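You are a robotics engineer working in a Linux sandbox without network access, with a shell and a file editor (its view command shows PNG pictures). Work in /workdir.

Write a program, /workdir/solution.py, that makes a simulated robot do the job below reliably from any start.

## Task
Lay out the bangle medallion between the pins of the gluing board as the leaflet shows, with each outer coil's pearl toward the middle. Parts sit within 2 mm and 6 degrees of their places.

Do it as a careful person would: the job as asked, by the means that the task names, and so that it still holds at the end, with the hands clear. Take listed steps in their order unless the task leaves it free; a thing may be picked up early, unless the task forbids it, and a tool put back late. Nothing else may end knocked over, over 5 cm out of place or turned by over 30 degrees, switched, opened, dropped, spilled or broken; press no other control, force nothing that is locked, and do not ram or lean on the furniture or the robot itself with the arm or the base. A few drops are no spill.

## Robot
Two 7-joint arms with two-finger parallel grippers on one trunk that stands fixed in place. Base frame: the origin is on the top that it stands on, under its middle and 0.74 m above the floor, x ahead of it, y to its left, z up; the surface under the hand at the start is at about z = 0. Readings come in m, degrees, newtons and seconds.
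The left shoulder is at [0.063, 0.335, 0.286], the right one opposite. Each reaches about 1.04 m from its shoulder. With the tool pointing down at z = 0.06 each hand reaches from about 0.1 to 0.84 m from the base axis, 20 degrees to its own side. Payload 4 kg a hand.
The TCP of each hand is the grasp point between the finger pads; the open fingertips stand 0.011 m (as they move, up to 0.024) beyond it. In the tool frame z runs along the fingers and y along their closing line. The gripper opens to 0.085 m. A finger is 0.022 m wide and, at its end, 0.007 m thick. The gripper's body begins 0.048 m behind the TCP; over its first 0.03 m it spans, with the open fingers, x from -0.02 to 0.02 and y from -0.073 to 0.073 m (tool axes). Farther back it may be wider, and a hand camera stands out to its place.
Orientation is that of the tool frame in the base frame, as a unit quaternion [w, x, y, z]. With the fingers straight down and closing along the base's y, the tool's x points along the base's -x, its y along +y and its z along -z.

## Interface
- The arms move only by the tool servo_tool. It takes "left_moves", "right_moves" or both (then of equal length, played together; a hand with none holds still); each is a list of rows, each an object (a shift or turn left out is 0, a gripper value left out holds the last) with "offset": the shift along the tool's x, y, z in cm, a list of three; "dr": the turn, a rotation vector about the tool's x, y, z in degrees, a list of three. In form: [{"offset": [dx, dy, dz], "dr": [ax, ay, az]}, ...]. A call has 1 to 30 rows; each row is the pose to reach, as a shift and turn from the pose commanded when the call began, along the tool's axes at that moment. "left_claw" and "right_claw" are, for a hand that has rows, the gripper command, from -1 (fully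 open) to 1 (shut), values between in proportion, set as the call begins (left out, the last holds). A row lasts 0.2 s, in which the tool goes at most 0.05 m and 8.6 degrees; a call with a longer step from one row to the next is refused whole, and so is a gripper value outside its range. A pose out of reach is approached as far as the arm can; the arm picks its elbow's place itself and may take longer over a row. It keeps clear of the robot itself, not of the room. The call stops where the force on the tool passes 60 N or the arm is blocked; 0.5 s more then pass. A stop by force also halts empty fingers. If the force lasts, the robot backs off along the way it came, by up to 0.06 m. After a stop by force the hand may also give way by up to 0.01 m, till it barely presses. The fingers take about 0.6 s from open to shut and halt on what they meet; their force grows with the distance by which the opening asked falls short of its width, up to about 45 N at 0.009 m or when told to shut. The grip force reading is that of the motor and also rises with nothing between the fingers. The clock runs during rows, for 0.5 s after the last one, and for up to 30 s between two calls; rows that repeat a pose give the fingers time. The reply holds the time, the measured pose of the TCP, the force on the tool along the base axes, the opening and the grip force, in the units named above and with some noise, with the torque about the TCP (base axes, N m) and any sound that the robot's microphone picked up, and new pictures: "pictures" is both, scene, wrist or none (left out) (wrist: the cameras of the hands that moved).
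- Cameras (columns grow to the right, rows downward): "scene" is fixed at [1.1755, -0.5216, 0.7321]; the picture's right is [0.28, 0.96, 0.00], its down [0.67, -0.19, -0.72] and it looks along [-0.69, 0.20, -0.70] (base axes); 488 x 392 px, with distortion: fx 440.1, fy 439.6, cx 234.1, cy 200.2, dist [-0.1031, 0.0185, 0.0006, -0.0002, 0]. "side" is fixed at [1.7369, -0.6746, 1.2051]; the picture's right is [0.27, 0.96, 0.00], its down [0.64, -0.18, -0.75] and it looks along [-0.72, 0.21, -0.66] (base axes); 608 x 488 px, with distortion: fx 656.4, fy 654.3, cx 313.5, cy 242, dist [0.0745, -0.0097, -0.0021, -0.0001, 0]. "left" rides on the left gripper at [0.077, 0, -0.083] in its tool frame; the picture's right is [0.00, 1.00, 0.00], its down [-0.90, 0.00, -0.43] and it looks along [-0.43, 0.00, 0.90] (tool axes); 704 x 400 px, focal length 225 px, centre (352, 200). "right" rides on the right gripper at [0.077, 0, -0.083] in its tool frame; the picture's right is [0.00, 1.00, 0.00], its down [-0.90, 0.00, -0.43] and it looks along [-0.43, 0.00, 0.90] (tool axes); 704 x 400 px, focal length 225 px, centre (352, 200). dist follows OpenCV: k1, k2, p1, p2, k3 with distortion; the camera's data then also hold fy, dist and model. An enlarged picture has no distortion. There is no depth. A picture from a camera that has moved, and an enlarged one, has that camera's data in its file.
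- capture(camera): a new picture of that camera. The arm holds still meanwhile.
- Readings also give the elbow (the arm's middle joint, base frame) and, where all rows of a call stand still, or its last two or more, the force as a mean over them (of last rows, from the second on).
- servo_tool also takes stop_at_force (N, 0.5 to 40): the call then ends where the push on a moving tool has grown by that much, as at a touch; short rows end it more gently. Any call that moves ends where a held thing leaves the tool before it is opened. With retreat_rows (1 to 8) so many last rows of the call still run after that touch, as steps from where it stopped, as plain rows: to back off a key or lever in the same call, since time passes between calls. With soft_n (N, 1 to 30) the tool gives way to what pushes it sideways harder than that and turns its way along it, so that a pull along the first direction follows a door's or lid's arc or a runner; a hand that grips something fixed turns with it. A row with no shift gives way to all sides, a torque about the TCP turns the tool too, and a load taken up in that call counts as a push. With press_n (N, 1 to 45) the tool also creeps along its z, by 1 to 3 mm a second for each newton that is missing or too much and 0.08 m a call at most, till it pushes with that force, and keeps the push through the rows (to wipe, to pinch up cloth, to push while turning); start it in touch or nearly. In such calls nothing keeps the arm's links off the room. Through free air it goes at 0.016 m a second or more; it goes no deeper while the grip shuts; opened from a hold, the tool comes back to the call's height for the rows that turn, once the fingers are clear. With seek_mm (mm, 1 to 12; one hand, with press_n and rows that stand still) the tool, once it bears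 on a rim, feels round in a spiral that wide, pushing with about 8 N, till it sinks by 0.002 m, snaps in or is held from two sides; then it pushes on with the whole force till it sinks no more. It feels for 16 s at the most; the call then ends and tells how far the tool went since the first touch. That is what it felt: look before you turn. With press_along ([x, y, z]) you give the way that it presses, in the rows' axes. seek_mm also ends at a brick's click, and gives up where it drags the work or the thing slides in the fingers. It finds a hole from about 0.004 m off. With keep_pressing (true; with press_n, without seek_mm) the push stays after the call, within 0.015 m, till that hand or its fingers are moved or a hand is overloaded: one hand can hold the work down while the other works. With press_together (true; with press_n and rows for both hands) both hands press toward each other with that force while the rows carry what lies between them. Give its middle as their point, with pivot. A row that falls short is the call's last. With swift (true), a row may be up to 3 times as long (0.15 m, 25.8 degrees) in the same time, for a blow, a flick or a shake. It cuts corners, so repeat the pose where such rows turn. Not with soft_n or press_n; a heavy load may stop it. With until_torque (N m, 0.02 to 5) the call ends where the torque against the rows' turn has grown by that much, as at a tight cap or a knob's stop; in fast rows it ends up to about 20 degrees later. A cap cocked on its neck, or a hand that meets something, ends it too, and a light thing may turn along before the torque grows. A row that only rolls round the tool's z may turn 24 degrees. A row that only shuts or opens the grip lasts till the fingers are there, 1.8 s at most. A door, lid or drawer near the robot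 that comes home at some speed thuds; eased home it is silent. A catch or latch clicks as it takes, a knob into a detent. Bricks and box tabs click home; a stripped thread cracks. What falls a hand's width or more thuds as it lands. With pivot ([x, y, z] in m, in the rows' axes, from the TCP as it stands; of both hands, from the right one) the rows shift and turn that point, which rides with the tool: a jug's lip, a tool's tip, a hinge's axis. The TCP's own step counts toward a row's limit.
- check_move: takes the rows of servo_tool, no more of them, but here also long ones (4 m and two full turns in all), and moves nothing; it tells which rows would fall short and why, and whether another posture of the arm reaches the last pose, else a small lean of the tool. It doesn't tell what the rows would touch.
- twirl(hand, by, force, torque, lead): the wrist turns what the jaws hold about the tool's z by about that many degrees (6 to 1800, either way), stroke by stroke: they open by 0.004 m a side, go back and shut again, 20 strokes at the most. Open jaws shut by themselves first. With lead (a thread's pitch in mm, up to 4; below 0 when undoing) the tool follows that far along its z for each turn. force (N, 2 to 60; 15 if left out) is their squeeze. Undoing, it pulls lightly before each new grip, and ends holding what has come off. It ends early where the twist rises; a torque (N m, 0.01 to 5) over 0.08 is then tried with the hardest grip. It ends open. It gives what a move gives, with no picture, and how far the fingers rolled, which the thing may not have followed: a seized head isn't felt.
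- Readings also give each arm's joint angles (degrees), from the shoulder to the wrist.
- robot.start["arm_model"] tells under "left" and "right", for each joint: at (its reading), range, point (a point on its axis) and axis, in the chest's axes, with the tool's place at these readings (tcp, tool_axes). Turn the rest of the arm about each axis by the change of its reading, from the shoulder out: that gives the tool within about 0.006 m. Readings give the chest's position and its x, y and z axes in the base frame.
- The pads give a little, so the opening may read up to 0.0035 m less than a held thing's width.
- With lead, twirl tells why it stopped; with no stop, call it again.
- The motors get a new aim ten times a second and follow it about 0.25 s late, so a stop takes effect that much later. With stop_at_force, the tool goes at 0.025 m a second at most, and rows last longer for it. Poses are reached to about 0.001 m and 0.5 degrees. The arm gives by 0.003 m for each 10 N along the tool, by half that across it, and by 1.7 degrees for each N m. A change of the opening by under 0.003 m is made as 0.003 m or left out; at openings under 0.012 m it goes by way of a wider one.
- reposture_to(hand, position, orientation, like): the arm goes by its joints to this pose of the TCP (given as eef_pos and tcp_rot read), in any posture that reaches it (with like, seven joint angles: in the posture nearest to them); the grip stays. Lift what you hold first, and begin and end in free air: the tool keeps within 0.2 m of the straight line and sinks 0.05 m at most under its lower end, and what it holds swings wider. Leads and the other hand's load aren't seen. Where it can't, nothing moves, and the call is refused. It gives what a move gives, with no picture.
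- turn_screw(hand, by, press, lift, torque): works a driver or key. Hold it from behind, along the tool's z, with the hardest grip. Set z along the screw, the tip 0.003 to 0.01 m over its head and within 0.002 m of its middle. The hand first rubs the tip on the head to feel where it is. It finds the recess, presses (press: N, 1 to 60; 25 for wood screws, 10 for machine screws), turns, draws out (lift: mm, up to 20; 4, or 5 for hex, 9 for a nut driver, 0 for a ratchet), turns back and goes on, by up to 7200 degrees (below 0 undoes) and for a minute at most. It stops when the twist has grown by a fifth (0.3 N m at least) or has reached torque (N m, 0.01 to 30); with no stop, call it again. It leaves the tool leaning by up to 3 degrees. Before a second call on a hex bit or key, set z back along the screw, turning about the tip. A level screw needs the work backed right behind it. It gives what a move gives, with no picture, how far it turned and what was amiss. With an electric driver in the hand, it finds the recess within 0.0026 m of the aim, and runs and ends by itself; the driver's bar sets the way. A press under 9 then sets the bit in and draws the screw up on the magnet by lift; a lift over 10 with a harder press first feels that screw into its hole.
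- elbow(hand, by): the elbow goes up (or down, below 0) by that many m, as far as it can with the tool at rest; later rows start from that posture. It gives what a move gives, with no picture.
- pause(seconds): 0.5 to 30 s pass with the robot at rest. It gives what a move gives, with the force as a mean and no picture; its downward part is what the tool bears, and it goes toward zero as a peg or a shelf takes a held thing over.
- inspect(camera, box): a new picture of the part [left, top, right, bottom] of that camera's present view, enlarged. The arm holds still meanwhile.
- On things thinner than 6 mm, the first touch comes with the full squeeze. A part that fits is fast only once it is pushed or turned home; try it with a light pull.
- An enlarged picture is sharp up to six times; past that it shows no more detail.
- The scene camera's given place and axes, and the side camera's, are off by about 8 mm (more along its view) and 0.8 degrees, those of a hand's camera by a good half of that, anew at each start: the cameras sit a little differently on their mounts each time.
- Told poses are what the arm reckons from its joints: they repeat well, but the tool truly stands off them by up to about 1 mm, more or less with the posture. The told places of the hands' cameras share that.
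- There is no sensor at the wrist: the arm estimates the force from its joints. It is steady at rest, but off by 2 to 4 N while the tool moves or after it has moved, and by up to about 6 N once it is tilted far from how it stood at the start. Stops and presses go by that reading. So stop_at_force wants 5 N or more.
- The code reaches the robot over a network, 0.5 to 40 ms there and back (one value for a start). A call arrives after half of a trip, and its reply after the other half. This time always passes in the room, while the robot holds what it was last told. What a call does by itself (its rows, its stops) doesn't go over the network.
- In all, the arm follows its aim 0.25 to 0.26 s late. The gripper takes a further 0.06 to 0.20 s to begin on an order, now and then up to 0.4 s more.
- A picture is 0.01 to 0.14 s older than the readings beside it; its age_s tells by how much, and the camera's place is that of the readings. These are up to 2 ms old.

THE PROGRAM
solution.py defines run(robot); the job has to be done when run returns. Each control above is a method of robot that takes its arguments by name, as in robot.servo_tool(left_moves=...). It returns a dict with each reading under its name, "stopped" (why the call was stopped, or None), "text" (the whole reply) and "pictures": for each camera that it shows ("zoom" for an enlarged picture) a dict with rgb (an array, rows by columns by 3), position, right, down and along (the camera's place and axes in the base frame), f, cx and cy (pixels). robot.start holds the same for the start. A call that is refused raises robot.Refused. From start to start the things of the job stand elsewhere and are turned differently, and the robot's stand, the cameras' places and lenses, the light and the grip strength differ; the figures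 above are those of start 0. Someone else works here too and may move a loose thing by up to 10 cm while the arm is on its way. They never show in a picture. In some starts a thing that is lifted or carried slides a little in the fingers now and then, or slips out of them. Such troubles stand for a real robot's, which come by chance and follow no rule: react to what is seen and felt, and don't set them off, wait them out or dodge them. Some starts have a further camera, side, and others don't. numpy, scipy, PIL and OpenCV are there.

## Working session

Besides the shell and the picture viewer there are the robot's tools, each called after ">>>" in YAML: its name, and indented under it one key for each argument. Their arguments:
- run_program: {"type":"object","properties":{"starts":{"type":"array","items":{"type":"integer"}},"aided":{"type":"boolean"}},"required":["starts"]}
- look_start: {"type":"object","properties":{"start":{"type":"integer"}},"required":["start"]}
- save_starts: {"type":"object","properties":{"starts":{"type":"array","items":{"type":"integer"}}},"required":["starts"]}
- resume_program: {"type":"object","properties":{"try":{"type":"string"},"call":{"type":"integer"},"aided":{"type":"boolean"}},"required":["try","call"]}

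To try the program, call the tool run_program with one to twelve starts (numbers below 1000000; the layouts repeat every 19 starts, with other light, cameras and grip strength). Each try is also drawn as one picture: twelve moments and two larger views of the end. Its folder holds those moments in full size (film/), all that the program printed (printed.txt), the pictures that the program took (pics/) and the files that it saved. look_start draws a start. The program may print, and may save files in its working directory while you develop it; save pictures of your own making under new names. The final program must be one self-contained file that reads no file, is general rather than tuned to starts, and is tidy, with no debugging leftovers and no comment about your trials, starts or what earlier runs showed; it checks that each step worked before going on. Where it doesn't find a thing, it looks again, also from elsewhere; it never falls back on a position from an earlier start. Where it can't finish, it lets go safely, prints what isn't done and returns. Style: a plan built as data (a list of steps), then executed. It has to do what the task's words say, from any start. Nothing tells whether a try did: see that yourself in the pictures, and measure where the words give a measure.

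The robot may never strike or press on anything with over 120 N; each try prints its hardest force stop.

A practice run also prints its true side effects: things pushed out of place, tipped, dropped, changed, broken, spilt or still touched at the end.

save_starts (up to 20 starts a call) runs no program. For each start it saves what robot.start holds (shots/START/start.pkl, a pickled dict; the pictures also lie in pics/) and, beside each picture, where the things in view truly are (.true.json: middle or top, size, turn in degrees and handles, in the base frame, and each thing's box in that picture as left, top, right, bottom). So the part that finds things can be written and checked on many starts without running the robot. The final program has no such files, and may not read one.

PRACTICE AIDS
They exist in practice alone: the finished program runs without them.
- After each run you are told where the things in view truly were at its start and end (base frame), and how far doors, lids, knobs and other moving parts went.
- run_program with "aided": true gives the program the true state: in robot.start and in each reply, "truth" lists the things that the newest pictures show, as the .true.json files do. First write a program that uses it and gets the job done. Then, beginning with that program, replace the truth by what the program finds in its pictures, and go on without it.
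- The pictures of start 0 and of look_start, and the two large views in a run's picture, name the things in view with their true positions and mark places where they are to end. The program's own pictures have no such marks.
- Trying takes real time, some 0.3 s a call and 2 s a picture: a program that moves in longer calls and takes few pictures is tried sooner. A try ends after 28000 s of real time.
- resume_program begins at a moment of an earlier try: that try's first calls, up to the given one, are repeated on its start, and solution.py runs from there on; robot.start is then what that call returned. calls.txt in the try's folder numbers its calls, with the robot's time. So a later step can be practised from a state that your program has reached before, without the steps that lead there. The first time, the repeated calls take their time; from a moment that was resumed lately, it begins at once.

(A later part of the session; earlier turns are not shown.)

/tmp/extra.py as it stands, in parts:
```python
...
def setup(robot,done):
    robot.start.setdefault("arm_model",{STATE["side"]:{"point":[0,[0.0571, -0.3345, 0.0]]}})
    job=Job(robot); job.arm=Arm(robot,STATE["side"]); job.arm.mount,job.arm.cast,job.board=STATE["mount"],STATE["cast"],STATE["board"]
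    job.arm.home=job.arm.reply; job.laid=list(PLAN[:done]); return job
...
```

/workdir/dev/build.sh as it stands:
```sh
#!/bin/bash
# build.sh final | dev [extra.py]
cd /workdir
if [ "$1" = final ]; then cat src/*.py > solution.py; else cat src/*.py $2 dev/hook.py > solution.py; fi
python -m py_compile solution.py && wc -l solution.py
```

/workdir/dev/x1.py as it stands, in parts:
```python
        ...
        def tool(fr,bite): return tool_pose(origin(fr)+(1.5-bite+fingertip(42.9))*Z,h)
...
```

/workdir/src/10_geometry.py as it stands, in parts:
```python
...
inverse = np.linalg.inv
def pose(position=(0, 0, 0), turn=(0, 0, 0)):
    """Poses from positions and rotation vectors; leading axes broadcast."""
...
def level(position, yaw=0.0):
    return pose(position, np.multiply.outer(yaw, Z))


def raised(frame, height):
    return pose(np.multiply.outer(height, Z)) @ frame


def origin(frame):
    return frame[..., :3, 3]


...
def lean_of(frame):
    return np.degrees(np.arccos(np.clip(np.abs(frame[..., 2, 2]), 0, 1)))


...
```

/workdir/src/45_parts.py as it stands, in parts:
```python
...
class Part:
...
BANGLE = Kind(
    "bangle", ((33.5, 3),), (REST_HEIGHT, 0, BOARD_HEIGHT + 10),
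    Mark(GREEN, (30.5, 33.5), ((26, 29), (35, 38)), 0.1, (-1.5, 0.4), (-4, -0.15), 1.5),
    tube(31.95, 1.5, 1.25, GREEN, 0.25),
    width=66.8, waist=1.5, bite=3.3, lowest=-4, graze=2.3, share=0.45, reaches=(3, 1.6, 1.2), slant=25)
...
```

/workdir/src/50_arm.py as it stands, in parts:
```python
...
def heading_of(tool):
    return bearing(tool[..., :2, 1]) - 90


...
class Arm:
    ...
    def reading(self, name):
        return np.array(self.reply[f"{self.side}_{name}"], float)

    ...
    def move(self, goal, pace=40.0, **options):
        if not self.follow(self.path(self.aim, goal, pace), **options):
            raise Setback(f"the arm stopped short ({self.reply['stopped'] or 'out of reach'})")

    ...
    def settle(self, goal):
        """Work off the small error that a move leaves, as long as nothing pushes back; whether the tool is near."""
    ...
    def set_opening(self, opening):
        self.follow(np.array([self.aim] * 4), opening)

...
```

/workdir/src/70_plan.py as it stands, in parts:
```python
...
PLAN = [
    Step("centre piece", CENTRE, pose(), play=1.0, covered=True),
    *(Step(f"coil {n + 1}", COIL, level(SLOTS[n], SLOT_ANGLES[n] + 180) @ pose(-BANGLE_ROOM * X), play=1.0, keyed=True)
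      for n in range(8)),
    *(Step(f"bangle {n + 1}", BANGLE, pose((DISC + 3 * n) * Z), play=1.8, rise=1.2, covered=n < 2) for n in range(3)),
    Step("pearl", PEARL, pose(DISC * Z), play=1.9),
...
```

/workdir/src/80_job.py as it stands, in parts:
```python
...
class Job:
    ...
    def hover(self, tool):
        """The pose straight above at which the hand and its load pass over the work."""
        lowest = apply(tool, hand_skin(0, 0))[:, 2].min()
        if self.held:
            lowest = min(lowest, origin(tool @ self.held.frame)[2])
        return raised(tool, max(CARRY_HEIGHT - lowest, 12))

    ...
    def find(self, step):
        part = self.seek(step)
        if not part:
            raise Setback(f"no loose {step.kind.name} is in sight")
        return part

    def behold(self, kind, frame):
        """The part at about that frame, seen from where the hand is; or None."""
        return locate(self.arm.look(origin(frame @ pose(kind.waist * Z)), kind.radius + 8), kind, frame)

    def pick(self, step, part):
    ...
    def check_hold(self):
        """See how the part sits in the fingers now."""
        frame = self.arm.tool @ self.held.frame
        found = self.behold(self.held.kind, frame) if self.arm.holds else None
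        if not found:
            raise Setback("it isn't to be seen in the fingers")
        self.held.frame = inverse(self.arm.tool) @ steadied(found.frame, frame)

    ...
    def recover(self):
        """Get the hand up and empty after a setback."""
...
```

```bash
cd /workdir; cat src/80_job.py
```

```text
# ---------------------------------------------------------------- the work

class Job:
    def __init__(self, robot):
        self.robot = robot
        self.arm = self.board = self.leaflet = None
        self.views = []     # those of the last survey
        self.rests, self.stands, self.loose = [], [], []
        self.fallen = []    # where a part that has left the fingers may lie
        self.laid, self.doubtful = [], set()    # steps; the doubtful ones lie only near their seats
        self.held = None    # a Part whose frame is given in the tool's
        self.grips = []     # the tool poses at which the present step has taken hold so far
        self.awkward = []   # the places at which it has found parts that it can't get at
        self.handled = False    # whether a part has been moved since the review began

    # ------------------------------------------------------------ getting ready

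    def prepare(self):
        """Find the board, give the work to the nearer arm, calibrate its camera and survey the table."""
        pictures = self.robot.start["pictures"].values()
        guesses = sorted((spot_board(View(picture), (400, 0), 900, 2.0) for picture in pictures), key=lambda g: -g[0])
        arms = [Arm(self.robot, side) for side in ("left", "right")]
        for _, self.board in guesses:
            self.arm, idle = sorted(arms, key=lambda arm: length(arm.shoulder - origin(self.board)))
            try:
                idle.park()
                self.arm.lift(LOOK_HEIGHT)
                self.arm.move(tool_pose([*origin(self.board)[:2], LOOK_HEIGHT], self.outward() + 90))
                self.arm.home = self.arm.reply
                self.seek_board()
                self.calibrate()
                self.survey()
                return
            except Setback as setback:
                print(f"Getting ready: {setback}.")
        raise Setback("the work can't be made out")

    def outward(self):
        return bearing(origin(self.board) - self.arm.shoulder)

    def seek_board(self):
        """Find the board roughly. With parts on it its two ends look alike, and then the lesser turn counts."""
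        for twist in (90, 270):
            self.travel(self.arm.viewpoint(origin(self.board), 330, self.outward() + twist, ahead=12), opening=WIDEST)
            score, board = spot_board(self.arm.look(), origin(self.board), 300, 1.0)
            if score > (0.3 if self.laid else 0.55):
                reverse = self.laid and abs(yaw_of(inverse(self.board) @ board)) > 90
                self.board = board @ about(Z, 180 if reverse else 0)
                return
        raise Setback("the gluing board isn't in sight")

    def look_over_board(self):
        """Measure the board's place from above, seeking it first if it has been moved."""
        for _ in range(2):
            view = self.look_down_at(self.board, 125)
            found = view and refit_board(view, self.board, self.taken())
            if found and found.share > 0.5:
                self.board = level(origin(found.frame), yaw_of(found.frame))
                return
            self.seek_board()
        raise Setback("the board's marks can't be made out")

    def calibrate(self):
        """Look at the board from all round to learn how the camera sits on the hand."""
        arm, sightings = self.arm, []
        for twist, tilt in ((90, 0), (135, -25), (180, 0), (225, 20), (270, 0)):
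            arm.move(arm.viewpoint(origin(self.board), 200, self.outward() + twist, tilt, 10))
            view = arm.look(origin(self.board), 85)
            found = refit_board(view, self.board)
            if found.count > 120:
                sightings.append((view.told, inverse(view.camera) @ found.frame))
                arm.mount, self.board = solve_mount(sightings)
                colour = np.nanmedian(view.colours(apply(found.frame, lattice(*[np.arange(-20, 21, 4)] * 2, [0]))[None])[0], 0)
                arm.cast = arm.cast + colour - colour.mean() - CREAM
        if len(sightings) < 4:
            raise Setback("the board's marks can't be made out")

    def survey(self):
        """Map the leaflet, the holders and the loose parts from above the board."""
        arm, middle, views, points = self.arm, origin(self.board) * [1, 1, 0], [], []
        arm.move(raised(arm.tool, 30), pace=15, opening=WIDEST)
        for twist, shifts in ((270, (-1, 1)), (90, (1, -1))):
            heading, pair = self.outward() + twist, []
            for shift in shifts:
                aside = shift * toward(self.outward())
                self.travel(arm.viewpoint(middle + 50 * aside, 400, heading))
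                pair.append(arm.look())
                views.append(arm.look(middle + 200 * aside + 130 * toward(heading), 210))
            points.append(stereo_points(*pair))
        if self.leaflet is None:
            points = np.vstack(points)
            self.leaflet = find_leaflet(points[length(points[:, :2] - middle[:2]) < WORK_HALF + 100])
        self.views, self.loose = views, [part for part in self.loose if part.traced]
        for kind in dict.fromkeys(step.kind for step in PLAN):
            missing = (sum(step.kind is kind and step not in self.laid for step in PLAN)
                       - sum(part.kind is kind for part in self.loose))
            for frame, view in islice(self.sightings(kind), max(missing, 0)):
                self.note(Part(kind, frame), view)

    def sightings(self, kind):
        """The frames at which the last survey may show a part not yet known, likeliest first, each with its view."""
        screen, given = self.relief(0), []
        finds = [(score + 0.15 * (height == BOARD_HEIGHT) + 0.1 * (height == STAND_HEIGHT), frame, view)
                 for view in self.views for height in kind.levels
                 for score, frame in spot(view, kind, level([*origin(self.board)[:2], height]), WORK_HALF, 1.25)]
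        for _, frame, view in sorted(finds, key=lambda find: -find[0]):
            sight = np.linspace(origin(frame) + 25 * Z, origin(view.camera), 40)
            if (self.may_lie(frame) and self.is_new(kind, frame) and screen.gap(np.eye(4), sight) > 0
                    and all(apart(frame, other) > 14 for other in given)):
                given.append(frame)
                yield frame, view

    def taken(self):
        """Where the parts lie, in the board's frame."""
        return [step.seat for step in self.laid] + [inverse(self.board) @ part.frame for part in self.loose]

    def may_lie(self, frame):
        """Whether a frame has the board's height just where it is over the board."""
        local = origin(inverse(self.board) @ frame)
        return (np.abs(local[:2]) < BOARD_HALF).all() == (origin(frame)[2] > BOARD_HEIGHT - 1)

    def is_new(self, kind, frame):
        """Whether a part there would be none of those known, nor a piece of one."""
        alike = {COIL: (COIL, CENTRE), PEARL: (PEARL, COIL)}.get(kind, (kind,))
        loose = [part.frame for part in self.loose if part.kind in alike]
        laid = [self.board @ step.seat for step in self.laid if step.kind in alike]
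        return (all(apart(frame, other) > 0.7 * kind.radius + 12 for other in loose)
                and all(apart(frame, other) > 12 or origin(frame - other)[2] > 0.65 * kind.body[0][1] for other in laid))

    def note(self, part, view):
        """Enter a loose part, and the holder that it lies on."""
        self.loose.append(part)
        if part.kind is PEARL and part.traced:
            self.stands = [other for other in self.stands if apart(other, part.frame) > 16]
            if abs(origin(part.frame)[2] - STAND_HEIGHT) < 2:
                self.stands.append(level([*origin(part.frame)[:2], 0]))
        rest = find_rest(view, part.frame) if part.kind is BANGLE else None
        if rest is not None:
            self.rests = [other for other in self.rests if apart(other, rest) > 40] + [rest]

    def relief(self, margin, without=None):
        relief = Relief(origin(self.board), margin)
        relief.add_block(self.board, BOARD_HALF, 0)
        relief.add_post(pose(self.arm.shoulder), 55, 0)
        for x, y, radius, height in PINS:
            relief.add_post(self.board @ pose((x, y, 0)), radius, height)
        for stand in self.stands:
            relief.add_post(stand, 14, STAND_HEIGHT)
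        for rest in self.rests:
            relief.add_block(rest, (60, 25), 7)
            for side in (-1, 1):
                relief.add_block(rest @ pose(17 * side * Y), (60, 3), REST_HEIGHT)
        for part in self.loose + [Part(step.kind, self.board @ step.seat) for step in self.laid]:
            for radius, height in part.kind.body if part is not without else ():
                relief.add_post(part.frame, radius, height)
        if self.leaflet is not None:
            relief.add_leaflet(*self.leaflet)
        return relief

    # ------------------------------------------------------------ moving about

    def travel(self, goal, **options):
        """Move through free air, by way of another pose if something stands in the straight way."""
        self.arm.straighten()
        arm, start, relief = self.arm, self.arm.tool, self.relief(2)
        widths = (arm.opening, options.get("opening", arm.opening))
        skin = hand_skin(min(widths), max(widths))
        if self.held:
            skin = np.vstack([skin, apply(self.held.frame, circle(self.held.kind.radius, 16).points)])
        room = min(6, relief.gap(start, skin) - 1, relief.gap(goal, skin) - 1)

        def clear(first, second):
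            poses = arm.path(first, second, 10)
            return arm.spans(poses[:-1]).all() and relief.gap(poses, skin).min() > room

        pace = 25 if self.held else 40
        if not clear(start, goal):
            straight = arm.path(start, goal, 10)
            shifts = pose(lattice(*[np.arange(-150, 151, 50)] * 2, (0, 25, 70, 150)))
            stops = np.concatenate([shifts @ end for end in (start, straight[len(straight) // 2], goal)])
            detours = length(origin(stops - start)) + length(origin(stops - goal)) + origin(stops)[:, 2]
            usable = arm.spans(stops) & (relief.gap(stops, skin) > room)
            stop = next((stop for stop in stops[usable][np.argsort(detours[usable])]
                         if clear(start, stop) and clear(stop, goal)), None)
            if stop is None:
                raise Setback("there is no clear way")
            arm.move(stop, pace)
        arm.move(goal, pace, **options)

    def look_down_at(self, frame, radius, slant=3):
        """A close picture from as near that slant as the arm and the room allow; None if they allow none."""
        arm = self.arm
        heading, tilt, distance = lattice(np.arange(0, 360, 10), np.arange(-50, 21, 10), (165, 200, 250, 320)).T
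        tools = arm.viewpoint(origin(frame), distance, heading, tilt, np.clip(slant - tilt, 3, 30))
        cost = arm.strain(tools) + distance / 25 + np.abs(arm.twist_of(tools) - arm.twist_of(arm.tool)) / 60
        cost[self.relief(4).gap(tools, hand_skin(30, WIDEST)) < 15] = np.inf
        if np.isinf(cost.min()):
            return None
        self.travel(tools[cost.argmin()], opening=WIDEST)
        return arm.look(origin(frame), radius)

    def hover(self, tool):
        """The pose straight above at which the hand and its load pass over the work."""
        lowest = apply(tool, hand_skin(0, 0))[:, 2].min()
        if self.held:
            lowest = min(lowest, origin(tool @ self.held.frame)[2])
        return raised(tool, max(CARRY_HEIGHT - lowest, 12))

    # ------------------------------------------------------------ choosing poses

    def releases(self, step, held, reliefs):
        """The tool poses that leave a part held like this on its seat, and their costs."""
        seats = self.board @ step.seat @ about(Z, np.arange(0, 360, 360 if step.keyed else 7.5))
        tools = seats @ inverse(held)
        skin = hand_skin(step.kind.width, step.kind.width + RELEASE_ROOM)
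        drop, wary_drop = (np.maximum(1.0 - relief.gap(tools, skin), 0.4) for relief in reliefs)
        tools = raised(tools, drop)
        cost = self.arm.strain(tools) + (drop + 0.2 * wary_drop) * (2 if step.keyed else 0.2)
        return tools, np.where(drop < LONGEST_DROP, cost, np.inf)

    def grips_on(self, part):
        """The tool poses that could take the part, were it alone, and their costs."""
        arm, kind = self.arm, part.kind
        heading, tilt, aside, depth = lattice(
            np.arange(0, 360, 5), np.arange(-55, 46, 5), (-1, -0.8, 0, 0.8, 1), (0.75, 1, 1.4, 1.8)).T
        cost = 3 * aside ** 2 + 8 * np.abs(depth - 1) + np.maximum(tilt, 0) / 3
        aside, depth = aside * (PAD_HALF - 0.8 * kind.bite), depth * kind.bite
        contact = np.column_stack([aside, 0 * tilt, fingertip(kind.width) - depth])
        tools = tool_pose(origin(part.frame @ pose(kind.waist * Z)), heading, tilt) @ pose(-contact)
        cost += arm.strain(tools) + np.abs(arm.twist_of(tools) - arm.twist_of(arm.tool)) / 120
        cost += 60 * np.abs(tools[:, :3, 1] @ part.frame[:3, 2])
        for earlier in self.grips:
            cost += 8 * (apart(tools, earlier) < 30) * (np.abs(wrapped(heading - heading_of(earlier))) < 20)
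        corners = apply(inverse(part.frame) @ tools, lattice([-PAD_HALF, PAD_HALF], [0], [fingertip(kind.width)]))
        usable = np.isfinite(cost + arm.strain(raised(tools, 40))) & (corners[..., 2].min(1) >= kind.lowest)
        return tools[usable], cost[usable]

    def choose_grip(self, step, part):
        """The tool pose and the opening that take the part best, given what stands about it and where it has to go."""
        tools, plain_cost = self.grips_on(part)
        close, near, wide = (self.relief(margin, part) for margin in MARGINS)
        least, best, width = np.inf, None, part.kind.width
        for room, surcharge in APPROACHES:
            cost, skin = plain_cost + surcharge, hand_skin(width, width + room)
            for batch in np.array_split(np.argsort(cost), len(cost) // 100 + 1):
                if not len(batch) or cost[batch[0]] >= least:
                    break
                lack = np.maximum(0.5 - close.gap(tools[batch], skin), 0)
                cost[batch] += np.where(lack > part.kind.graze, np.inf, 10 * lack)
                for relief, penalty in ((near, 5), (wide, 3)):
                    cost[batch] += np.where(relief.gap(tools[batch], skin) < 0.5, penalty, 0)
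                for index in batch[cost[batch] < least]:
                    held = inverse(tools[index]) @ part.frame
                    total = cost[index] + self.releases(step, held, (close, near))[1].min()
                    if total < least:
                        least, best = total, (tools[index], width + room)
        if best is None:
            self.awkward.append(part.frame)
            raise Setback("the fingers can't get at it")
        return best

    def choose_release(self, step):
        tools, cost = self.releases(step, self.held.frame, [self.relief(margin) for margin in MARGINS[:2]])
        cost = cost + np.abs(self.arm.twist_of(tools) - self.arm.twist_of(self.arm.tool)) / 60
        if np.isinf(cost.min()):
            raise Setback("it can't be set down as it is held")
        return tools[cost.argmin()]

    # ------------------------------------------------------------ one step

    def make_out(self, view, kind, near, doubt):
        """A loose part of this kind near a frame, at whatever height and lean it lies; or None."""
        guesses = [level([*origin(near)[:2], height]) for height in kind.levels]
        guesses = [near] + [guess for guess in guesses if self.may_lie(guess)]
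        if kind is COIL:
            guesses += list(guesses[-1] @ TUMBLES)
        fits, new = [], []
        for found in filter(None, (locate(view, kind, guess, doubt) for guess in guesses)):
            fits.append(found)
            new.append(self.is_new(kind, found.frame))
            if new[-1] and found.share > 0.93:
                break
        best = [found for found, is_new in zip(fits, new) if is_new and all(
            other.count <= found.count or apart(other.frame, found.frame) > 12 for other in fits)]
        return Part(kind, max(best, key=lambda found: found.count).frame, traced=True) if best else None

    def leads(self, step):
        """Places to seek the step's part: where it fell or was last seen, then those that a new survey shows."""
        def preference(part):
            return (sum(apart(part.frame, place) < 10 for place in self.awkward), not part.traced,
                    apart(part.frame, self.board @ step.seat))

        def known():
            for part in sorted((part for part in self.loose if part.kind is step.kind), key=preference):
                self.loose.remove(part)
                yield part.frame

        fallen, self.fallen = self.fallen, []
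        yield from fallen or islice(known(), 1)
        self.survey()
        yield from known()
        yield from (frame for frame, _ in islice(self.sightings(step.kind), 8))

    def seek(self, step):
        """A loose part for the step, seen from close by; or None."""
        for lead in self.leads(step):
            view = self.look_down_at(lead, step.kind.radius + 22, step.kind.slant)
            part = view and self.make_out(view, step.kind, lead, 14)
            if part:
                self.note(part, view)
                return part
        return None

    def find(self, step):
        part = self.seek(step)
        if not part:
            raise Setback(f"no loose {step.kind.name} is in sight")
        return part

    def behold(self, kind, frame):
        """The part at about that frame, seen from where the hand is; or None."""
        return locate(self.arm.look(origin(frame @ pose(kind.waist * Z)), kind.radius + 8), kind, frame)

    def pick(self, step, part):
        arm, kind = self.arm, part.kind
        for _ in range(3):
            (grip, opening), planned = self.choose_grip(step, part), part.frame
            try:
                self.travel(self.hover(grip), opening=opening)
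            except Setback:
                self.grips.append(grip)
                raise
            found = self.behold(kind, planned)
            if not found:
                raise Setback("it is no longer where it was")
            part.frame = grounded(kind, steadied(found.frame, planned))
            if length(origin(part.frame - planned)) < 2.5 and length(turn_of(inverse(planned) @ part.frame)) < 5:
                break
        self.grips.append(pose(origin(part.frame - planned)) @ grip)
        if not arm.lower(self.grips[-1]):
            raise Setback("the fingers met something")
        arm.grasp(kind.width, kind.force)
        if not arm.holds:
            arm.set_opening(opening)
            raise Setback("the fingers closed on nothing")
        self.held = Part(kind, inverse(arm.tool) @ part.frame)
        self.loose.remove(part)
        arm.move(self.hover(arm.aim), pace=10)

    def check_hold(self):
        """See how the part sits in the fingers now."""
        frame = self.arm.tool @ self.held.frame
        found = self.behold(self.held.kind, frame) if self.arm.holds else None
        if not found:
            raise Setback("it isn't to be seen in the fingers")
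        self.held.frame = inverse(self.arm.tool) @ steadied(found.frame, frame)

    def check_board(self, step):
        """Measure the board's place about a seat anew, in this posture of the arm."""
        view = self.arm.look(apply(self.board, [0.7 * origin(step.seat)])[0], 85)
        curves = board_curves(view, self.board, self.taken())
        found = fit([view], curves, self.board, (1.5, 0.7, 0.15, 0.7), (2.5, 1.5, 1, 0.7))
        if found.share < 0.3:
            raise Setback("the board isn't where it was")
        self.board = level(origin(found.frame), yaw_of(found.frame))

    def place(self, step):
        arm = self.arm
        self.travel(self.hover(self.choose_release(step)))
        self.check_board(step)
        for _ in range(5):
            self.check_hold()
            goal = self.choose_release(step)
            height, turn = origin(arm.tool - goal)[2], length(turn_of(inverse(goal) @ arm.tool))
            if height < 1.5 and apart(arm.tool, goal) < 1.5 and turn < 2 and arm.settle(goal):
                break
            if height < 7:
                arm.move(raised(arm.aim, 10 - height), pace=10)
            arm.move(raised(goal, 10), pace=10)
            arm.settle(raised(goal, 10))
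            if not arm.lower(goal):
                arm.move(raised(arm.tool, 8), pace=10)
        else:
            raise Setback("it doesn't go down between the pins")
        return self.let_go(self.board @ step.seat)

    def let_go(self, landing):
        """Open the fingers and lift them; gives the part, which counts as loose at its landing place."""
        part = Part(self.held.kind, landing, traced=True)
        self.arm.set_opening(part.kind.width + RELEASE_ROOM)
        self.held = None
        self.loose.append(part)
        self.arm.move(self.hover(self.arm.aim), pace=8)
        return part

    def free_bangle(self, step, part):
        """Push a bangle that leans on a pin or a coil toward its low side, from within, so that it falls into place."""
        arm, lying = self.arm, inverse(self.board) @ part.frame
        self.travel(tool_pose(origin(self.board) + 65 * Z, self.outward() + 180), opening=CENTRE.width + 4.5)
        self.check_board(step)
        seat, frame = self.board @ step.seat, self.board @ lying
        downhill = bearing(origin(seat - frame) + 25 * frame[:3, 2])
        slack = np.sqrt(BANGLE_BORE ** 2 - (arm.opening / 2 + 7) ** 2) - PAD_HALF
        low_side = origin(lying)[2] - BANGLE_BORE * np.sin(np.radians(lean_of(lying)))
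        height = origin(self.board)[2] + max(low_side - 1, DISC + 1) + fingertip(arm.opening)
        middles = tool_pose([*origin(seat)[:2], height], downhill + np.array([0, 180]))
        inside, pushed = (pose((slack + beyond) * toward(downhill)) @ middles[arm.strain(middles).argmin()]
                          for beyond in (-3 - apart(frame, seat), 1.8))
        self.travel(self.hover(inside))
        if arm.lower(inside):
            arm.follow(arm.path(arm.aim, pushed, 2), stop_at_force=8)
            arm.move(inside, pace=3)
        arm.move(self.hover(arm.aim), pace=8)

    def pinch(self, step):
        """Shut the fingers about the seat from two sides; that centres a fluffy part better than sight can."""
        arm, kind = self.arm, step.kind

        def around(turn):
            middle = origin(self.board @ step.seat) + (kind.waist - 5 + fingertip(kind.width)) * Z
            return tool_pose(middle, self.outward() + turn)

        for turn in (135, 225):
            self.travel(self.hover(around(turn)), opening=kind.width + 24)
            self.check_board(step)
            if arm.lower(around(turn)):
                arm.grasp(kind.width, kind.force)
                arm.set_opening(kind.width + 14)
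            arm.move(self.hover(arm.aim), pace=8)

    def attempt(self, step, lenience):
        """One try at a step; gives the part and whether it is then seen on its seat."""
        part = self.find(step)
        close = apart(part.frame, self.board @ step.seat) < 9
        if close:
            self.check_board(step)
            if seated(step, self.board, part.frame, lenience):
                return part, True
        self.handled = True
        if close and step.kind is BANGLE:
            self.free_bangle(step, part)
        elif not (close and step.pinched):
            self.pick(step, part)
            part = self.place(step)
        if step.pinched:
            self.pinch(step)
        self.check_board(step)
        found = self.behold(step.kind, self.board @ step.seat)
        return part, bool(found) and seated(step, self.board, found.frame, lenience)

    def recover(self):
        """Get the hand up and empty after a setback."""
        arm, held = self.arm, self.held
        trail = arm.trail[::-2]
        arm.follow(arm.path(arm.aim, raised(arm.aim, 4), 4))
        if held and not arm.holds:
            self.held = None
            for tool in trail:
                below = level(origin(tool @ held.frame) * [1, 1, 0])
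                if all(apart(below, other) > 10 for other in self.fallen):
                    self.fallen.append(raised(below, 0 if self.may_lie(below) else BOARD_HEIGHT))
        arm.straighten()
        arm.move(self.hover(arm.aim), pace=10)
        if self.held:
            self.travel(self.hover(self.grips[-1]))
            arm.lower(raised(self.grips[-1], 0.5))
            self.let_go(arm.tool @ held.frame)

    def work(self, step, strict):
        """Carry out a step, with the closer limits for so many tries; after a setback, take stock and start afresh."""
        self.grips, self.awkward, setbacks, shaken = [], [], 0, False
        for attempt in range(ATTEMPTS):
            try:
                if shaken:
                    self.recover()
                    self.look_over_board()
                if shaken and setbacks > 1:
                    self.survey()
                shaken = False
                part, done = self.attempt(step, 0 if attempt < strict else LENIENCE)
                if done:
                    return self.enter(step, part)
                print(f"{step.name}: it doesn't lie on its seat yet.")
            except (Setback, self.robot.Refused) as setback:
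                print(f"{step.name}: {setback}.")
                setbacks, shaken = setbacks + 1, True
        self.recover()
        part = self.find(step)
        if not seated(step, self.board, part.frame, 3):
            raise Setback(f"the {step.name} can't be laid")
        self.enter(step, part)
        self.doubtful.add(step)

    def enter(self, step, part):
        self.loose.remove(part)
        self.laid.append(step)
        self.doubtful.discard(step)

    def review(self):
        """Look at each part again and put it right if need be; whether all could be left as it was."""
        self.handled = False
        self.look_over_board()
        for step in PLAN:
            if not step.covered and step not in self.doubtful:
                self.laid.remove(step)
                self.loose.append(Part(step.kind, self.board @ step.seat, traced=True))
                self.work(step, strict=0)
        return not self.handled

    def retire(self):
        """Let go of what is held and take the hand clear of the work."""
        try:
            self.recover()
            self.travel(tool_pose([*origin(self.board)[:2], 200], self.outward() + 180), opening=WIDEST)
        except (Setback, self.robot.Refused) as setback:
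            print(f"The hand can't be taken clear: {setback}.")


def steadied(frame, earlier):
    """A part's new frame, its turn averaged with the earlier one where the change is within what pictures can tell."""
    turn = yaw_of(inverse(earlier) @ frame)
    return frame @ about(Z, -turn / 2) if abs(turn) < 4.5 else frame


def grounded(kind, frame):
    """A part's frame, brought halfway to the height that it must have if it lies flat at one of its levels."""
    misses = origin(frame)[2] - np.array(kind.levels)
    miss = misses[np.abs(misses).argmin()]
    return raised(frame, -0.5 * miss) if abs(miss) < 2 and lean_of(frame) < 3 else frame


def seated(step, board, frame, lenience):
    """Whether a part lies on its seat, within the step's limits widened by the lenience."""
    miss = inverse(board @ step.seat) @ frame
    return (apart(miss, pose()) < step.play + lenience and abs(origin(miss)[2]) < step.rise + lenience
            and max(lean_of(miss) - 1, abs(yaw_of(miss)) * step.keyed) < 3.5 + 2.5 * lenience)


def run(robot):
    job = Job(robot)
    try:
        job.prepare()
        for step in PLAN:
            if step.kind.elusive:
                job.seek(step)
        for step in PLAN:
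            job.work(step, strict=3)
        for _ in range(2):
            if job.review():
                break
    except (Setback, robot.Refused) as setback:
        print(f"Stopping: {setback}.")
    job.retire()
    left = [step.name for step in PLAN if step not in job.laid or step in job.doubtful]
    print(f"Not done, or not seen to be: {', '.join(left)}." if left else "The medallion is laid out.")
```

```bash
cd /workdir; cat dev/hook.py; cat dev/mkres.py; cat dev/x1.py; cat dev/tr.sh; cat dev/env.py; cat dev/show.py; cat dev/t60.py; ls runs | tail -50
```

```text
# ---- development hooks (not part of the final program)
import pickle as _pickle, time as _time, sys as _sys, traceback as _tb
_LOG=[]; _TXT=[]; _J=[None]; _STEP=['']; _TRUTH=[None]; _QUIET=[0]; _SETTLE=[]
_NAMES={'centre piece':'pink centre piece','coil':'pearl coil','bangle':'thin bangle','pearl':'loose pearl','hanging ring':'hanging ring','pompom':'tight pompom'}
class _Proxy:
    def __init__(s,r): s._r=r; s.n=0
    def __getattr__(s,k):
        f=getattr(s._r,k)
        if k in ('servo_tool','inspect','capture'):
            def g(**kw):
                s.n+=1; r=f(**kw)
                if k!='servo_tool': _TRUTH[0]=r.get('truth')
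                return r
            return g
        return f
def _say(*a): _TXT.append(' '.join(str(x) for x in a))
def _six(T): return np.r_[origin(T),turn_of(T)].round(2)
def _hd(a,T): return 'p%s h%.0f tw%.0f lean%.0f wr%.0f'%(origin(T).round(1),wrapped(heading_of(T)),a.twist_of(T),lean_of(T),length(a.wrist_of(T)))
def _things():
    t=_TRUTH[0]
    return (t.get('things',[]) if isinstance(t,dict) else t) or []
def _vs(kind,fr):
    c=[t for t in _things() if t['name']==_NAMES[kind.name] or (kind is PEARL and 'pearl' in t['name'] and 'coil' not in t['name'] and 'stand' not in t['name'])]
    if not c: return ''
    t=min(c,key=lambda t:length(1000*np.array(t['centre'])-origin(fr)))
    return 'TRUTH d%s z%.0f'%((origin(fr)[:2]-1000*np.array(t['centre'][:2])).round(1),origin(fr)[2]-1000*t['foot_top_z'][0])+(' dyaw %.1f'%wrapped(yaw_of(fr)-180-t['yaw']) if kind is COIL else '')+(' tilt %s'%t['tilt'] if t['tilt'] else '')
_look=Arm.look
def _logged(self,centre=None,radius=0.0):
    v=_look(self,centre,radius); f=_sys._getframe(1); j=_J[0]
    if f.f_code.co_name=='behold': f=f.f_back
    v.index=len(_LOG)
    _LOG.append(dict(tag=f.f_code.co_name,step=_STEP[0],told=v.told,focal=v.focal,middle=v.middle,mount=v.mount,cast=self.cast,png=cv2.imencode('.jpg',v.rgb,[1,90])[1],tool=self.tool,opening=self.opening,centre=centre,side=self.side,time=self.reply['time'],q=self.reading('joint angles'),board=j and j.board,fits=[],held=j and j.held and j.held.frame,truth=_things()))
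    _say('  view',v.index,f.f_code.co_name,'c%d t%.0f'%(self.robot.n,self.reply['time']),_hd(self,self.tool),'q',self.reading('joint angles').round().astype(int),'F',self.reading('wrist_force'),'op %.1f/%.0f'%(self.opening,self.reading('gripper_force')))
    return v
Arm.look=_logged
_locate=locate
def locate(view,kind,guess,*a,**k):
    r=_locate(view,kind,guess,*a,**k)
    _LOG[view.index]['fits'].append(dict(kind=kind.name,guess=guess,frame=r and r.frame,share=r and r.share))
    if r or not _QUIET[0]: _say('    locate',kind.name,*(('at',origin(r.frame).round(1),'yaw %.1f lean %.1f'%(yaw_of(r.frame),lean_of(r.frame)),'moved',origin(r.frame-guess).round(1),'%.1f'%wrapped(yaw_of(r.frame)-yaw_of(guess)),'share %.2f/%d'%(r.share,r.count),_vs(kind,r.frame)) if r else ('NONE',)))
    return r
_fit=fit
def fit(*a):
    r=_fit(*a)
    if _sys._getframe(1).f_code.co_name=='check_board': _say('    board',origin(r.frame).round(2),'%.2f'%yaw_of(r.frame),'share %.2f/%d'%(r.share,r.count))
    return r
_refit=refit_board
def refit_board(*a):
    r=_refit(*a); _say('    refit',origin(r.frame).round(2),'%.2f'%yaw_of(r.frame),'share %.2f/%d'%(r.share,r.count)); return r
def _wrap(cls,name,after,quiet=0):
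    f=getattr(cls,name)
    def g(self,*a,**k):
        t=_time.process_time(); _QUIET[0]+=quiet
        try: r=f(self,*a,**k)
        except Setback as e: _say('!!',name,e); raise
        finally: _QUIET[0]-=quiet
        after(self,r,a,_time.process_time()-t); return r
    g.__name__=name; setattr(cls,name,g)
_wrap(Job,'choose_grip',lambda j,r,a,t:_say('  grip',_hd(j.arm,r[0]),'op',r[1],'held',origin(inverse(r[0])@a[1].frame).round(1),'cpu %.1f'%t))
_wrap(Job,'make_out',lambda j,r,a,t:_say('    made out',r and _six(r.frame),'cpu %.1f'%t),1)
_wrap(Job,'check_hold',lambda j,r,a,t:_say('    held',origin(j.held.frame).round(1)))
_wrap(Job,'calibrate',lambda j,r,a,t:_say('mount',_six(j.arm.mount),'board',origin(j.board).round(2),'%.2f'%yaw_of(j.board),'cast',j.arm.cast))
_wrap(Job,'survey',lambda j,r,a,t:_say('survey cpu %.1f'%t,' '.join('%s(%d,%d,%d)'%(p.kind.name[:2],*origin(p.frame).round()) for p in j.loose),'leaflet',j.leaflet and (_six(j.leaflet[0]).round().tolist(),round(j.leaflet[1])),'rests',len(j.rests)))
_wrap(Job,'recover',lambda j,r,a,t:_say('  recovered'))
_wrap(Job,'pick',lambda j,r,a,t:_say('    picked op %.1f/%.0f'%(j.arm.opening,j.arm.reading('gripper_force')),origin(j.held.frame).round(1)))
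_wrap(Job,'place',lambda j,r,a,t:None)
_wrap(Job,'find',lambda j,r,a,t:None)
_wrap(Arm,'lower',lambda m,r,a,t:_say('    lower',r,'err',origin(m.tool-a[0]).round(1),'F',m.reading('wrist_force')))
_follow=Arm.follow
def _fl(self,poses,opening=None,**o):
    before=self.tool; r=_follow(self,poses,opening,**o)
    _SETTLE.append((before,poses[-1],self.tool,len(poses),_sys._getframe(2).f_code.co_name,self.reading('joint angles')))
    if not r: _say('    STOPPED',self.reply['stopped'],_hd(self,self.tool),'goal',_hd(self,poses[-1]),'q',self.reading('joint angles').round(),'F',self.reading('wrist_force'))
    return r
Arm.follow=_fl
_seated=seated
def seated(step,board,frame,*al):
    r=_seated(step,board,frame,*al); m=inverse(board@step.seat)@frame; _say('  seated',step.name,r,origin(m).round(1),'lean %.1f'%lean_of(m),'yaw %.1f'%yaw_of(m) if step.keyed else ''); return r
_work=Job.work
def _l(self,step,strict):
    _STEP[0]=step.name; _say('==',step.name); return _work(self,step,strict)
Job.work=_l
_review=Job.review
def _r(self):
    _STEP[0]='review'; _say('== review'); return _review(self)
Job.review=_r
_init=Job.__init__
def _i(self,*a): _J[0]=self; _init(self,*a)
Job.__init__=_i
_run=run
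def run(robot):
    np.set_printoptions(precision=2,suppress=True,linewidth=250)
    t=_time.time(); del _LOG[:],_TXT[:],_SETTLE[:]
    try: _run(_Proxy(robot))
    except Exception: _say(_tb.format_exc()); print(_tb.format_exc()[-600:])
    finally:
        _pickle.dump(_LOG,open('views.pkl','wb')); _pickle.dump(_SETTLE,open('moves.pkl','wb')); open('trace.txt','w').write('\n'.join(_TXT)+'\n'); print('real %.0f s, %d pictures'%(_time.time()-t,len(_LOG)))
# mkres.py run view_index driver.py : solution.py = src + driver (with STATE) + hook
import sys,pickle,numpy as np,subprocess
run,idx,drv=sys.argv[1],int(sys.argv[2]),sys.argv[3]
E=pickle.load(open(f'/workdir/runs/{run}/views.pkl','rb')); e=E[idx]
s=int(run.split('start')[1]); st=pickle.load(open(f'/workdir/shots/{s%19}/start.pkl','rb'))
txt='''

STATE=dict(mount=np.array(%r),cast=np.array(%r),board=np.array(%r),side=%r)
def setup(robot,done):
    robot.start.setdefault("arm_model",{STATE["side"]:{"point":[0,%r]}})
    job=Job(robot); job.arm=Arm(robot,STATE["side"]); job.arm.mount,job.arm.cast,job.board=STATE["mount"],STATE["cast"],STATE["board"]
    job.arm.home=job.arm.reply; job.laid=list(PLAN[:done]); return job
'''%(e['mount'].tolist(),e['cast'].tolist(),e['board'].tolist(),e['side'],list(st['arm_model'][e['side']]['point'][1]))
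open('/tmp/extra.py','w').write(txt+open(drv).read())
subprocess.run(['/workdir/dev/build.sh','dev','/tmp/extra.py'])
Arm.holds=True
def run(robot):
    job=setup(robot,9); arm=job.arm; step=PLAN[9]
    job.loose=[Part(BANGLE,level(p),traced=True) for p in ([315,-245,16],[384,-176,16])]
    for n in range(2):
        step=PLAN[9+n]
        part=job.find(step)
        h=135
        def tool(fr,bite): return tool_pose(origin(fr)+(1.5-bite+fingertip(42.9))*Z,h)
        job.travel(job.hover(tool(part.frame,2.5)),opening=34)
        part.frame=job.behold(BANGLE,part.frame).frame
        print('lower',arm.lower(tool(part.frame,2.5)),origin(part.frame))
        for w in ((46,50),(47,))[n]:
            arm.set_opening(w); arm.look(origin(part.frame),45); print(w,arm.opening,arm.reading('gripper_force'),arm.reading('wrist_force'))
        job.held=Part(BANGLE,inverse(arm.tool)@part.frame); job.loose.remove(part); print('held',origin(job.held.frame))
        arm.move(job.hover(arm.aim),pace=10); print(arm.opening,arm.reading('gripper_force'))
        job.check_hold(); print('held',origin(job.held.frame),turn_of(job.held.frame))
        seat=lambda: level(origin(job.board@step.seat),yaw_of(arm.tool@job.held.frame))@inverse(job.held.frame)
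        arm.move(job.hover(seat()),pace=25); job.check_board(step); job.check_hold(); print('held',origin(job.held.frame),lean_of(arm.tool@job.held.frame))
        tip=origin(seat())[2]-fingertip(arm.opening)-origin(job.board@step.seat)[2]
        goal=raised(seat(),max(0.7-tip,0.3)); print('tip',tip)
        arm.move(raised(goal,15),pace=10); arm.settle(raised(goal,15))
        print('lower',arm.lower(goal),origin(arm.tool-goal),arm.reading('wrist_force'))
        job.check_hold(); print('held',origin(job.held.frame),lean_of(arm.tool@job.held.frame))
        arm.set_opening(36); job.held=None; arm.move(job.hover(arm.aim),pace=8)
        job.check_board(step); f=job.behold(BANGLE,job.board@step.seat); m=inverse(job.board@step.seat)@f.frame; print('miss',origin(m),lean_of(m))
        job.laid.append(step)
#!/bin/bash
# tr.sh run: short trace
grep -v -E '^  view .*(survey|calibrate|seek_board|check_board)|refit|recovered|made out|^    held' /workdir/runs/$1/trace.txt | sed -E 's/ q \[[^]]*\]//; s/ +/ /g; s/\[ /[/g; s/ \]/]/g; s/locate [a-z ]* at/ L/; s/share //; s/TRUTH/T/; s/\. / /g; s/\.\]/]/g; s/look_down_at/down/; s/check_hold/hold/; s/ wr[0-9]+//' | cut -c1-${W:-170}
import sys,time,pickle,json,glob
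for _f in sorted(glob.glob('/workdir/src/*.py')): exec(compile(open(_f).read(),_f,'exec'))
from ut import load,sheet
np.set_printoptions(precision=2,suppress=True,linewidth=170)
def six(T): return np.r_[origin(T),turn_of(T)]
def overlay(view,curves,frame,col=(0,255,255),im=None):
    im=view.rgb.copy() if im is None else im
    for c in curves:
        P=apply(frame,c.points); P=P+c.swell*unit(np.cross(c.tangents@frame[:3,:3].T,origin(view.camera)-P))
        for u in view.pixels(P): cv2.circle(im,tuple(int(x) for x in np.rint(u*8)),8,col,-1,cv2.LINE_AA,3)
    return im
def views(run,only=None):
    d='/workdir/runs/'+run
    out=[]
    fs=sorted((f for f in glob.glob(d+'/pics/*.png') if not f.split('/')[-1].startswith('000')),key=lambda f:int(f.split('/')[-1].split('_')[0]))
    E=pickle.load(open(d+'/views.pkl','rb'))
    if len(fs)!=len(E): print('pics',len(fs),'views',len(E))
    for n,e in enumerate(E):
        if only and not only(n,e): out.append(None); continue
        t=e['told']; v=View(dict(rgb=cv2.imread(fs[n])[...,::-1] if len(fs)==len(E) else cv2.imdecode(e['png'],1),position=origin(t)/1000,right=t[:3,0],down=t[:3,1],along=t[:3,2],f=e['focal'][0],cx=e['middle'][0],cy=e['middle'][1]),e['mount'],e['cast'])
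        v.e=e; v.tag=e['tag']; out.append(v)
    return out
def truth(s):
    T={}
    for f in sorted(glob.glob(f'/workdir/shots/{s%19}/pics/*.true.json')):
        for t in json.load(open(f))['things']: T[(t['name'],tuple(t['centre']))]=t
    return [(t['name'],1000*np.array(t['centre']),t['yaw']) for t in T.values()]
from env import *
V=views(sys.argv[1],lambda n,e:n in [int(a.rstrip('o')) for a in sys.argv[2:]]); ims=[];lab=[]
K={k.name:k for k in (CENTRE,COIL,BANGLE,PEARL,RING,POMPOM)}
for a in sys.argv[2:]:
    i=int(a.rstrip('o')); v=V[i]; im=v.rgb
    if a.endswith('o'):
        fs=[f for f in v.e['fits'] if f['frame'] is not None]
        if fs: f=max(fs,key=lambda f:f['share']); im=overlay(v,K[f['kind']].curves,f['frame'])
        elif v.e['fits']: f=v.e['fits'][0]; im=overlay(v,K[f['kind']].curves,f['guess'],(255,0,0))
        else: im=overlay(v,board_curves(v,v.e['board'],[]),v.e['board'])
    ims.append(im); lab.append(f'{i} {v.tag}')
sheet(ims,'a.png',2,lab)
from env import *
rows=[]
for r in sorted(glob.glob('/workdir/runs/02[01]_*')+glob.glob('/workdir/runs/018_*')):
    E=pickle.load(open(r+'/views.pkl','rb'))
    for n,e in enumerate(E):
        if e['tag']=='attempt' and e['step'].startswith('bangle') and E[n-2]['tag']=='check_hold':
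            h=E[n-2]; f=e['fits'][-1]['frame']; g=h['fits'][-1]['frame']
            if f is None: continue
            k=int(e['step'][-1]); seat=e['board']@PLAN[8+k].seat
            T=level((0,0,0),heading_of(h['tool'])); loc=lambda v:(inverse(T)[:3,:3]@v)[:2]
            seat0=h['board']@PLAN[8+k].seat
            held=origin(inverse(h['tool'])@g)
            hang=origin(f-seat)[2]>1.4
            rows.append((hang,k,r[-10:],loc(origin(g-seat0)),loc(origin(h['tool']@pose(held*[1,0,1])-seat0))[1],origin(g-h['board'])[2],lean_of(g),lean_of(h['tool']),held[0],loc(origin(f-seat)),-loc(f[:3,2])*60,h['opening'],e['opening']))
for hang in (1,0):
    R=[x for x in rows if x[0]==hang]; print('hang',hang,len(R),[sum(x[1]==k for x in R) for k in (1,2,3)])
    for x in sorted(R,key=lambda x:x[1])[:(32 if hang else 0)]: print(' b%d %s rel%s ytool %.1f z%.1f lean%.0f tl%.0f hx%.0f -> shift%s high%s op%.1f>%.1f'%(x[1],x[2],x[3].round(1),*x[4:9],x[9].round(1),x[10].round(),x[11],x[12]))
    print(' mean rel',np.mean([x[3] for x in R],0),'sd',np.std([x[3] for x in R],0),'ytool %.2f sd %.2f'%(np.mean([x[4] for x in R]),np.std([x[4] for x in R])),'z',np.mean([x[5] for x in R]),'tl',np.mean([x[7] for x in R]),'|hx|',np.mean([abs(x[8]) for x in R]))
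013_start1
014_start1
014_start5
015_start0
015_start6
015_start8
015_start9
016_start0
016_start10
016_start14
016_start18
016_start3
016_start9
017_start3
018_start0
018_start10
018_start21
018_start23
018_start26
018_start3
018_start30
018_start31
018_start32
018_start34
018_start35
018_start36
019_start21
020_start11
020_start12
020_start13
020_start15
020_start16
020_start2
020_start24
020_start27
020_start36
020_start37
020_start4
020_start7
021_start0
021_start17
021_start20
021_start22
021_start3
021_start5
021_start6
021_start9
022_start22
023_start22
024_start22
```

```bash
cd /workdir; grep -n "== bangle 1" -A14 runs/021_start22/trace.txt | cut -c1-200; cat > dev/x2.py <<'E'
def run(robot):
    job=setup(robot,9); arm=job.arm; step=PLAN[9]
    job.loose=[Part(BANGLE,level(p),traced=True) for p in ([315,-245,16],[384,-176,16])]
    part=job.find(step); home=origin(part.frame).copy()
    for n in range(24):
        room=(0.7,4,18,2)[n%4]
        job.grips=[]
        try:
            job.pick(step,part)
            goal=pose(np.r_[(home-origin(part.frame))[:2],14])@job.grips[-1]
            arm.move(raised(goal,6),pace=10); arm.move(goal,pace=4); arm.settle(goal)
            job.check_hold(); before=arm.tool@job.held.frame; op=arm.opening; gf=arm.reading('gripper_force')
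            arm.set_opening(66.8+room); job.held=None
            f=job.behold(BANGLE,level([*origin(before)[:2],16]))
            T=level((0,0,0),heading_of(arm.tool))
            print('room',room,'op %.1f/%.0f>%.1f'%(op,gf,arm.opening),'lean %.1f tl %.0f'%(lean_of(before),lean_of(arm.tool)),'shift',f and (inverse(T)[:3,:3]@origin(f.frame-before)).round(1))
            part=Part(BANGLE,f.frame if f else before,traced=True); job.loose.append(part)
            arm.move(job.hover(arm.aim),pace=8)
        except Setback as e:
            print(e); job.recover(); part=job.find(step)
E
grep -n "c259\|c258\|c260" runs/021_start22/trace.txt | cut -c1-120
```

```text
240:== bangle 1
241-  view 80 look_down_at c263 t267 p[ 314.7 -253.9   82.5] h-80 tw262 lean0 wr287 q [-22  30 -52 136  47  34  33] F [-1.   0.1  0.7] op 85.1/0
242-    locate bangle at [ 315.3 -245.    15.1] yaw -0.0 lean 0.0 moved [ 0.7  1.  -0.9] -0.0 share 0.98/177 TRUTH d[ 0.3 -0. ] z-1
243-    made out [ 315.31 -245.01   15.05   -0.      0.     -0.  ] cpu 0.2
244-  grip p[ 315.3 -245.    30.6] h-110 tw230 lean0 wr276 op 79.8 held [-0.  -0.  15.6] cpu 0.5
245-  view 81 pick c265 t269 p[ 315.2 -245.3   72.5] h-110 tw230 lean0 wr288 q [-14  29 -42 136  43  29   6] F [-0.1 -0.5  0.6] op 80.4/0
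246-    locate bangle at [ 315.4 -245.2   15.4] yaw -0.0 lean 0.0 moved [ 0.1 -0.2  0.3] 0.0 share 0.98/176 TRUTH d[ 0.4 -0.2] z-1
247-    lower True err [-0.1  0.3 -0.2] F [0.8 0.8 0.7]
248-    picked op 66.9/19 [-0.1  0.2 15.3]
249-  view 82 check_board c271 t278 p[ 496.2 -451.5   73. ] h-147 tw228 lean0 wr462 q [-38  42 -35 102  32  46  20] F [ 0.1 -0.4 -0.3] op 66.9/18
250-    board [ 497.17 -450.77   17.84] -135.00 share 0.70/149
251-  view 83 check_hold c272 t278 p[ 496.2 -451.4   73.1] h-147 tw228 lean0 wr462 q [-38  42 -35 102  32  46  20] F [ 0.1 -0.4 -0.3] op 66.9/18
252-    locate bangle at [ 496.2 -451.1   58.1] yaw -37.3 lean 0.2 moved [-0.   0.5  0.5] 0.0 share 0.84/151 TRUTH d[ 0.2 -0.1] z0 tilt 1
253-    held [ 0.1 -0.2 15. ]
254-    lower True err [ 0.1 -0.   0.3] F [0.3 0.1 0.9]
235:  view 78 check_board c260 t265 p[ 449.  -447.    73.9] h-108 tw276 lean10 wr416 q [-58  46 -52 111  38  43  59] F [
```

```bash
cd /workdir/dev; python mkres.py 021_start22 80 x2.py
```

```text
1541 solution.py
```

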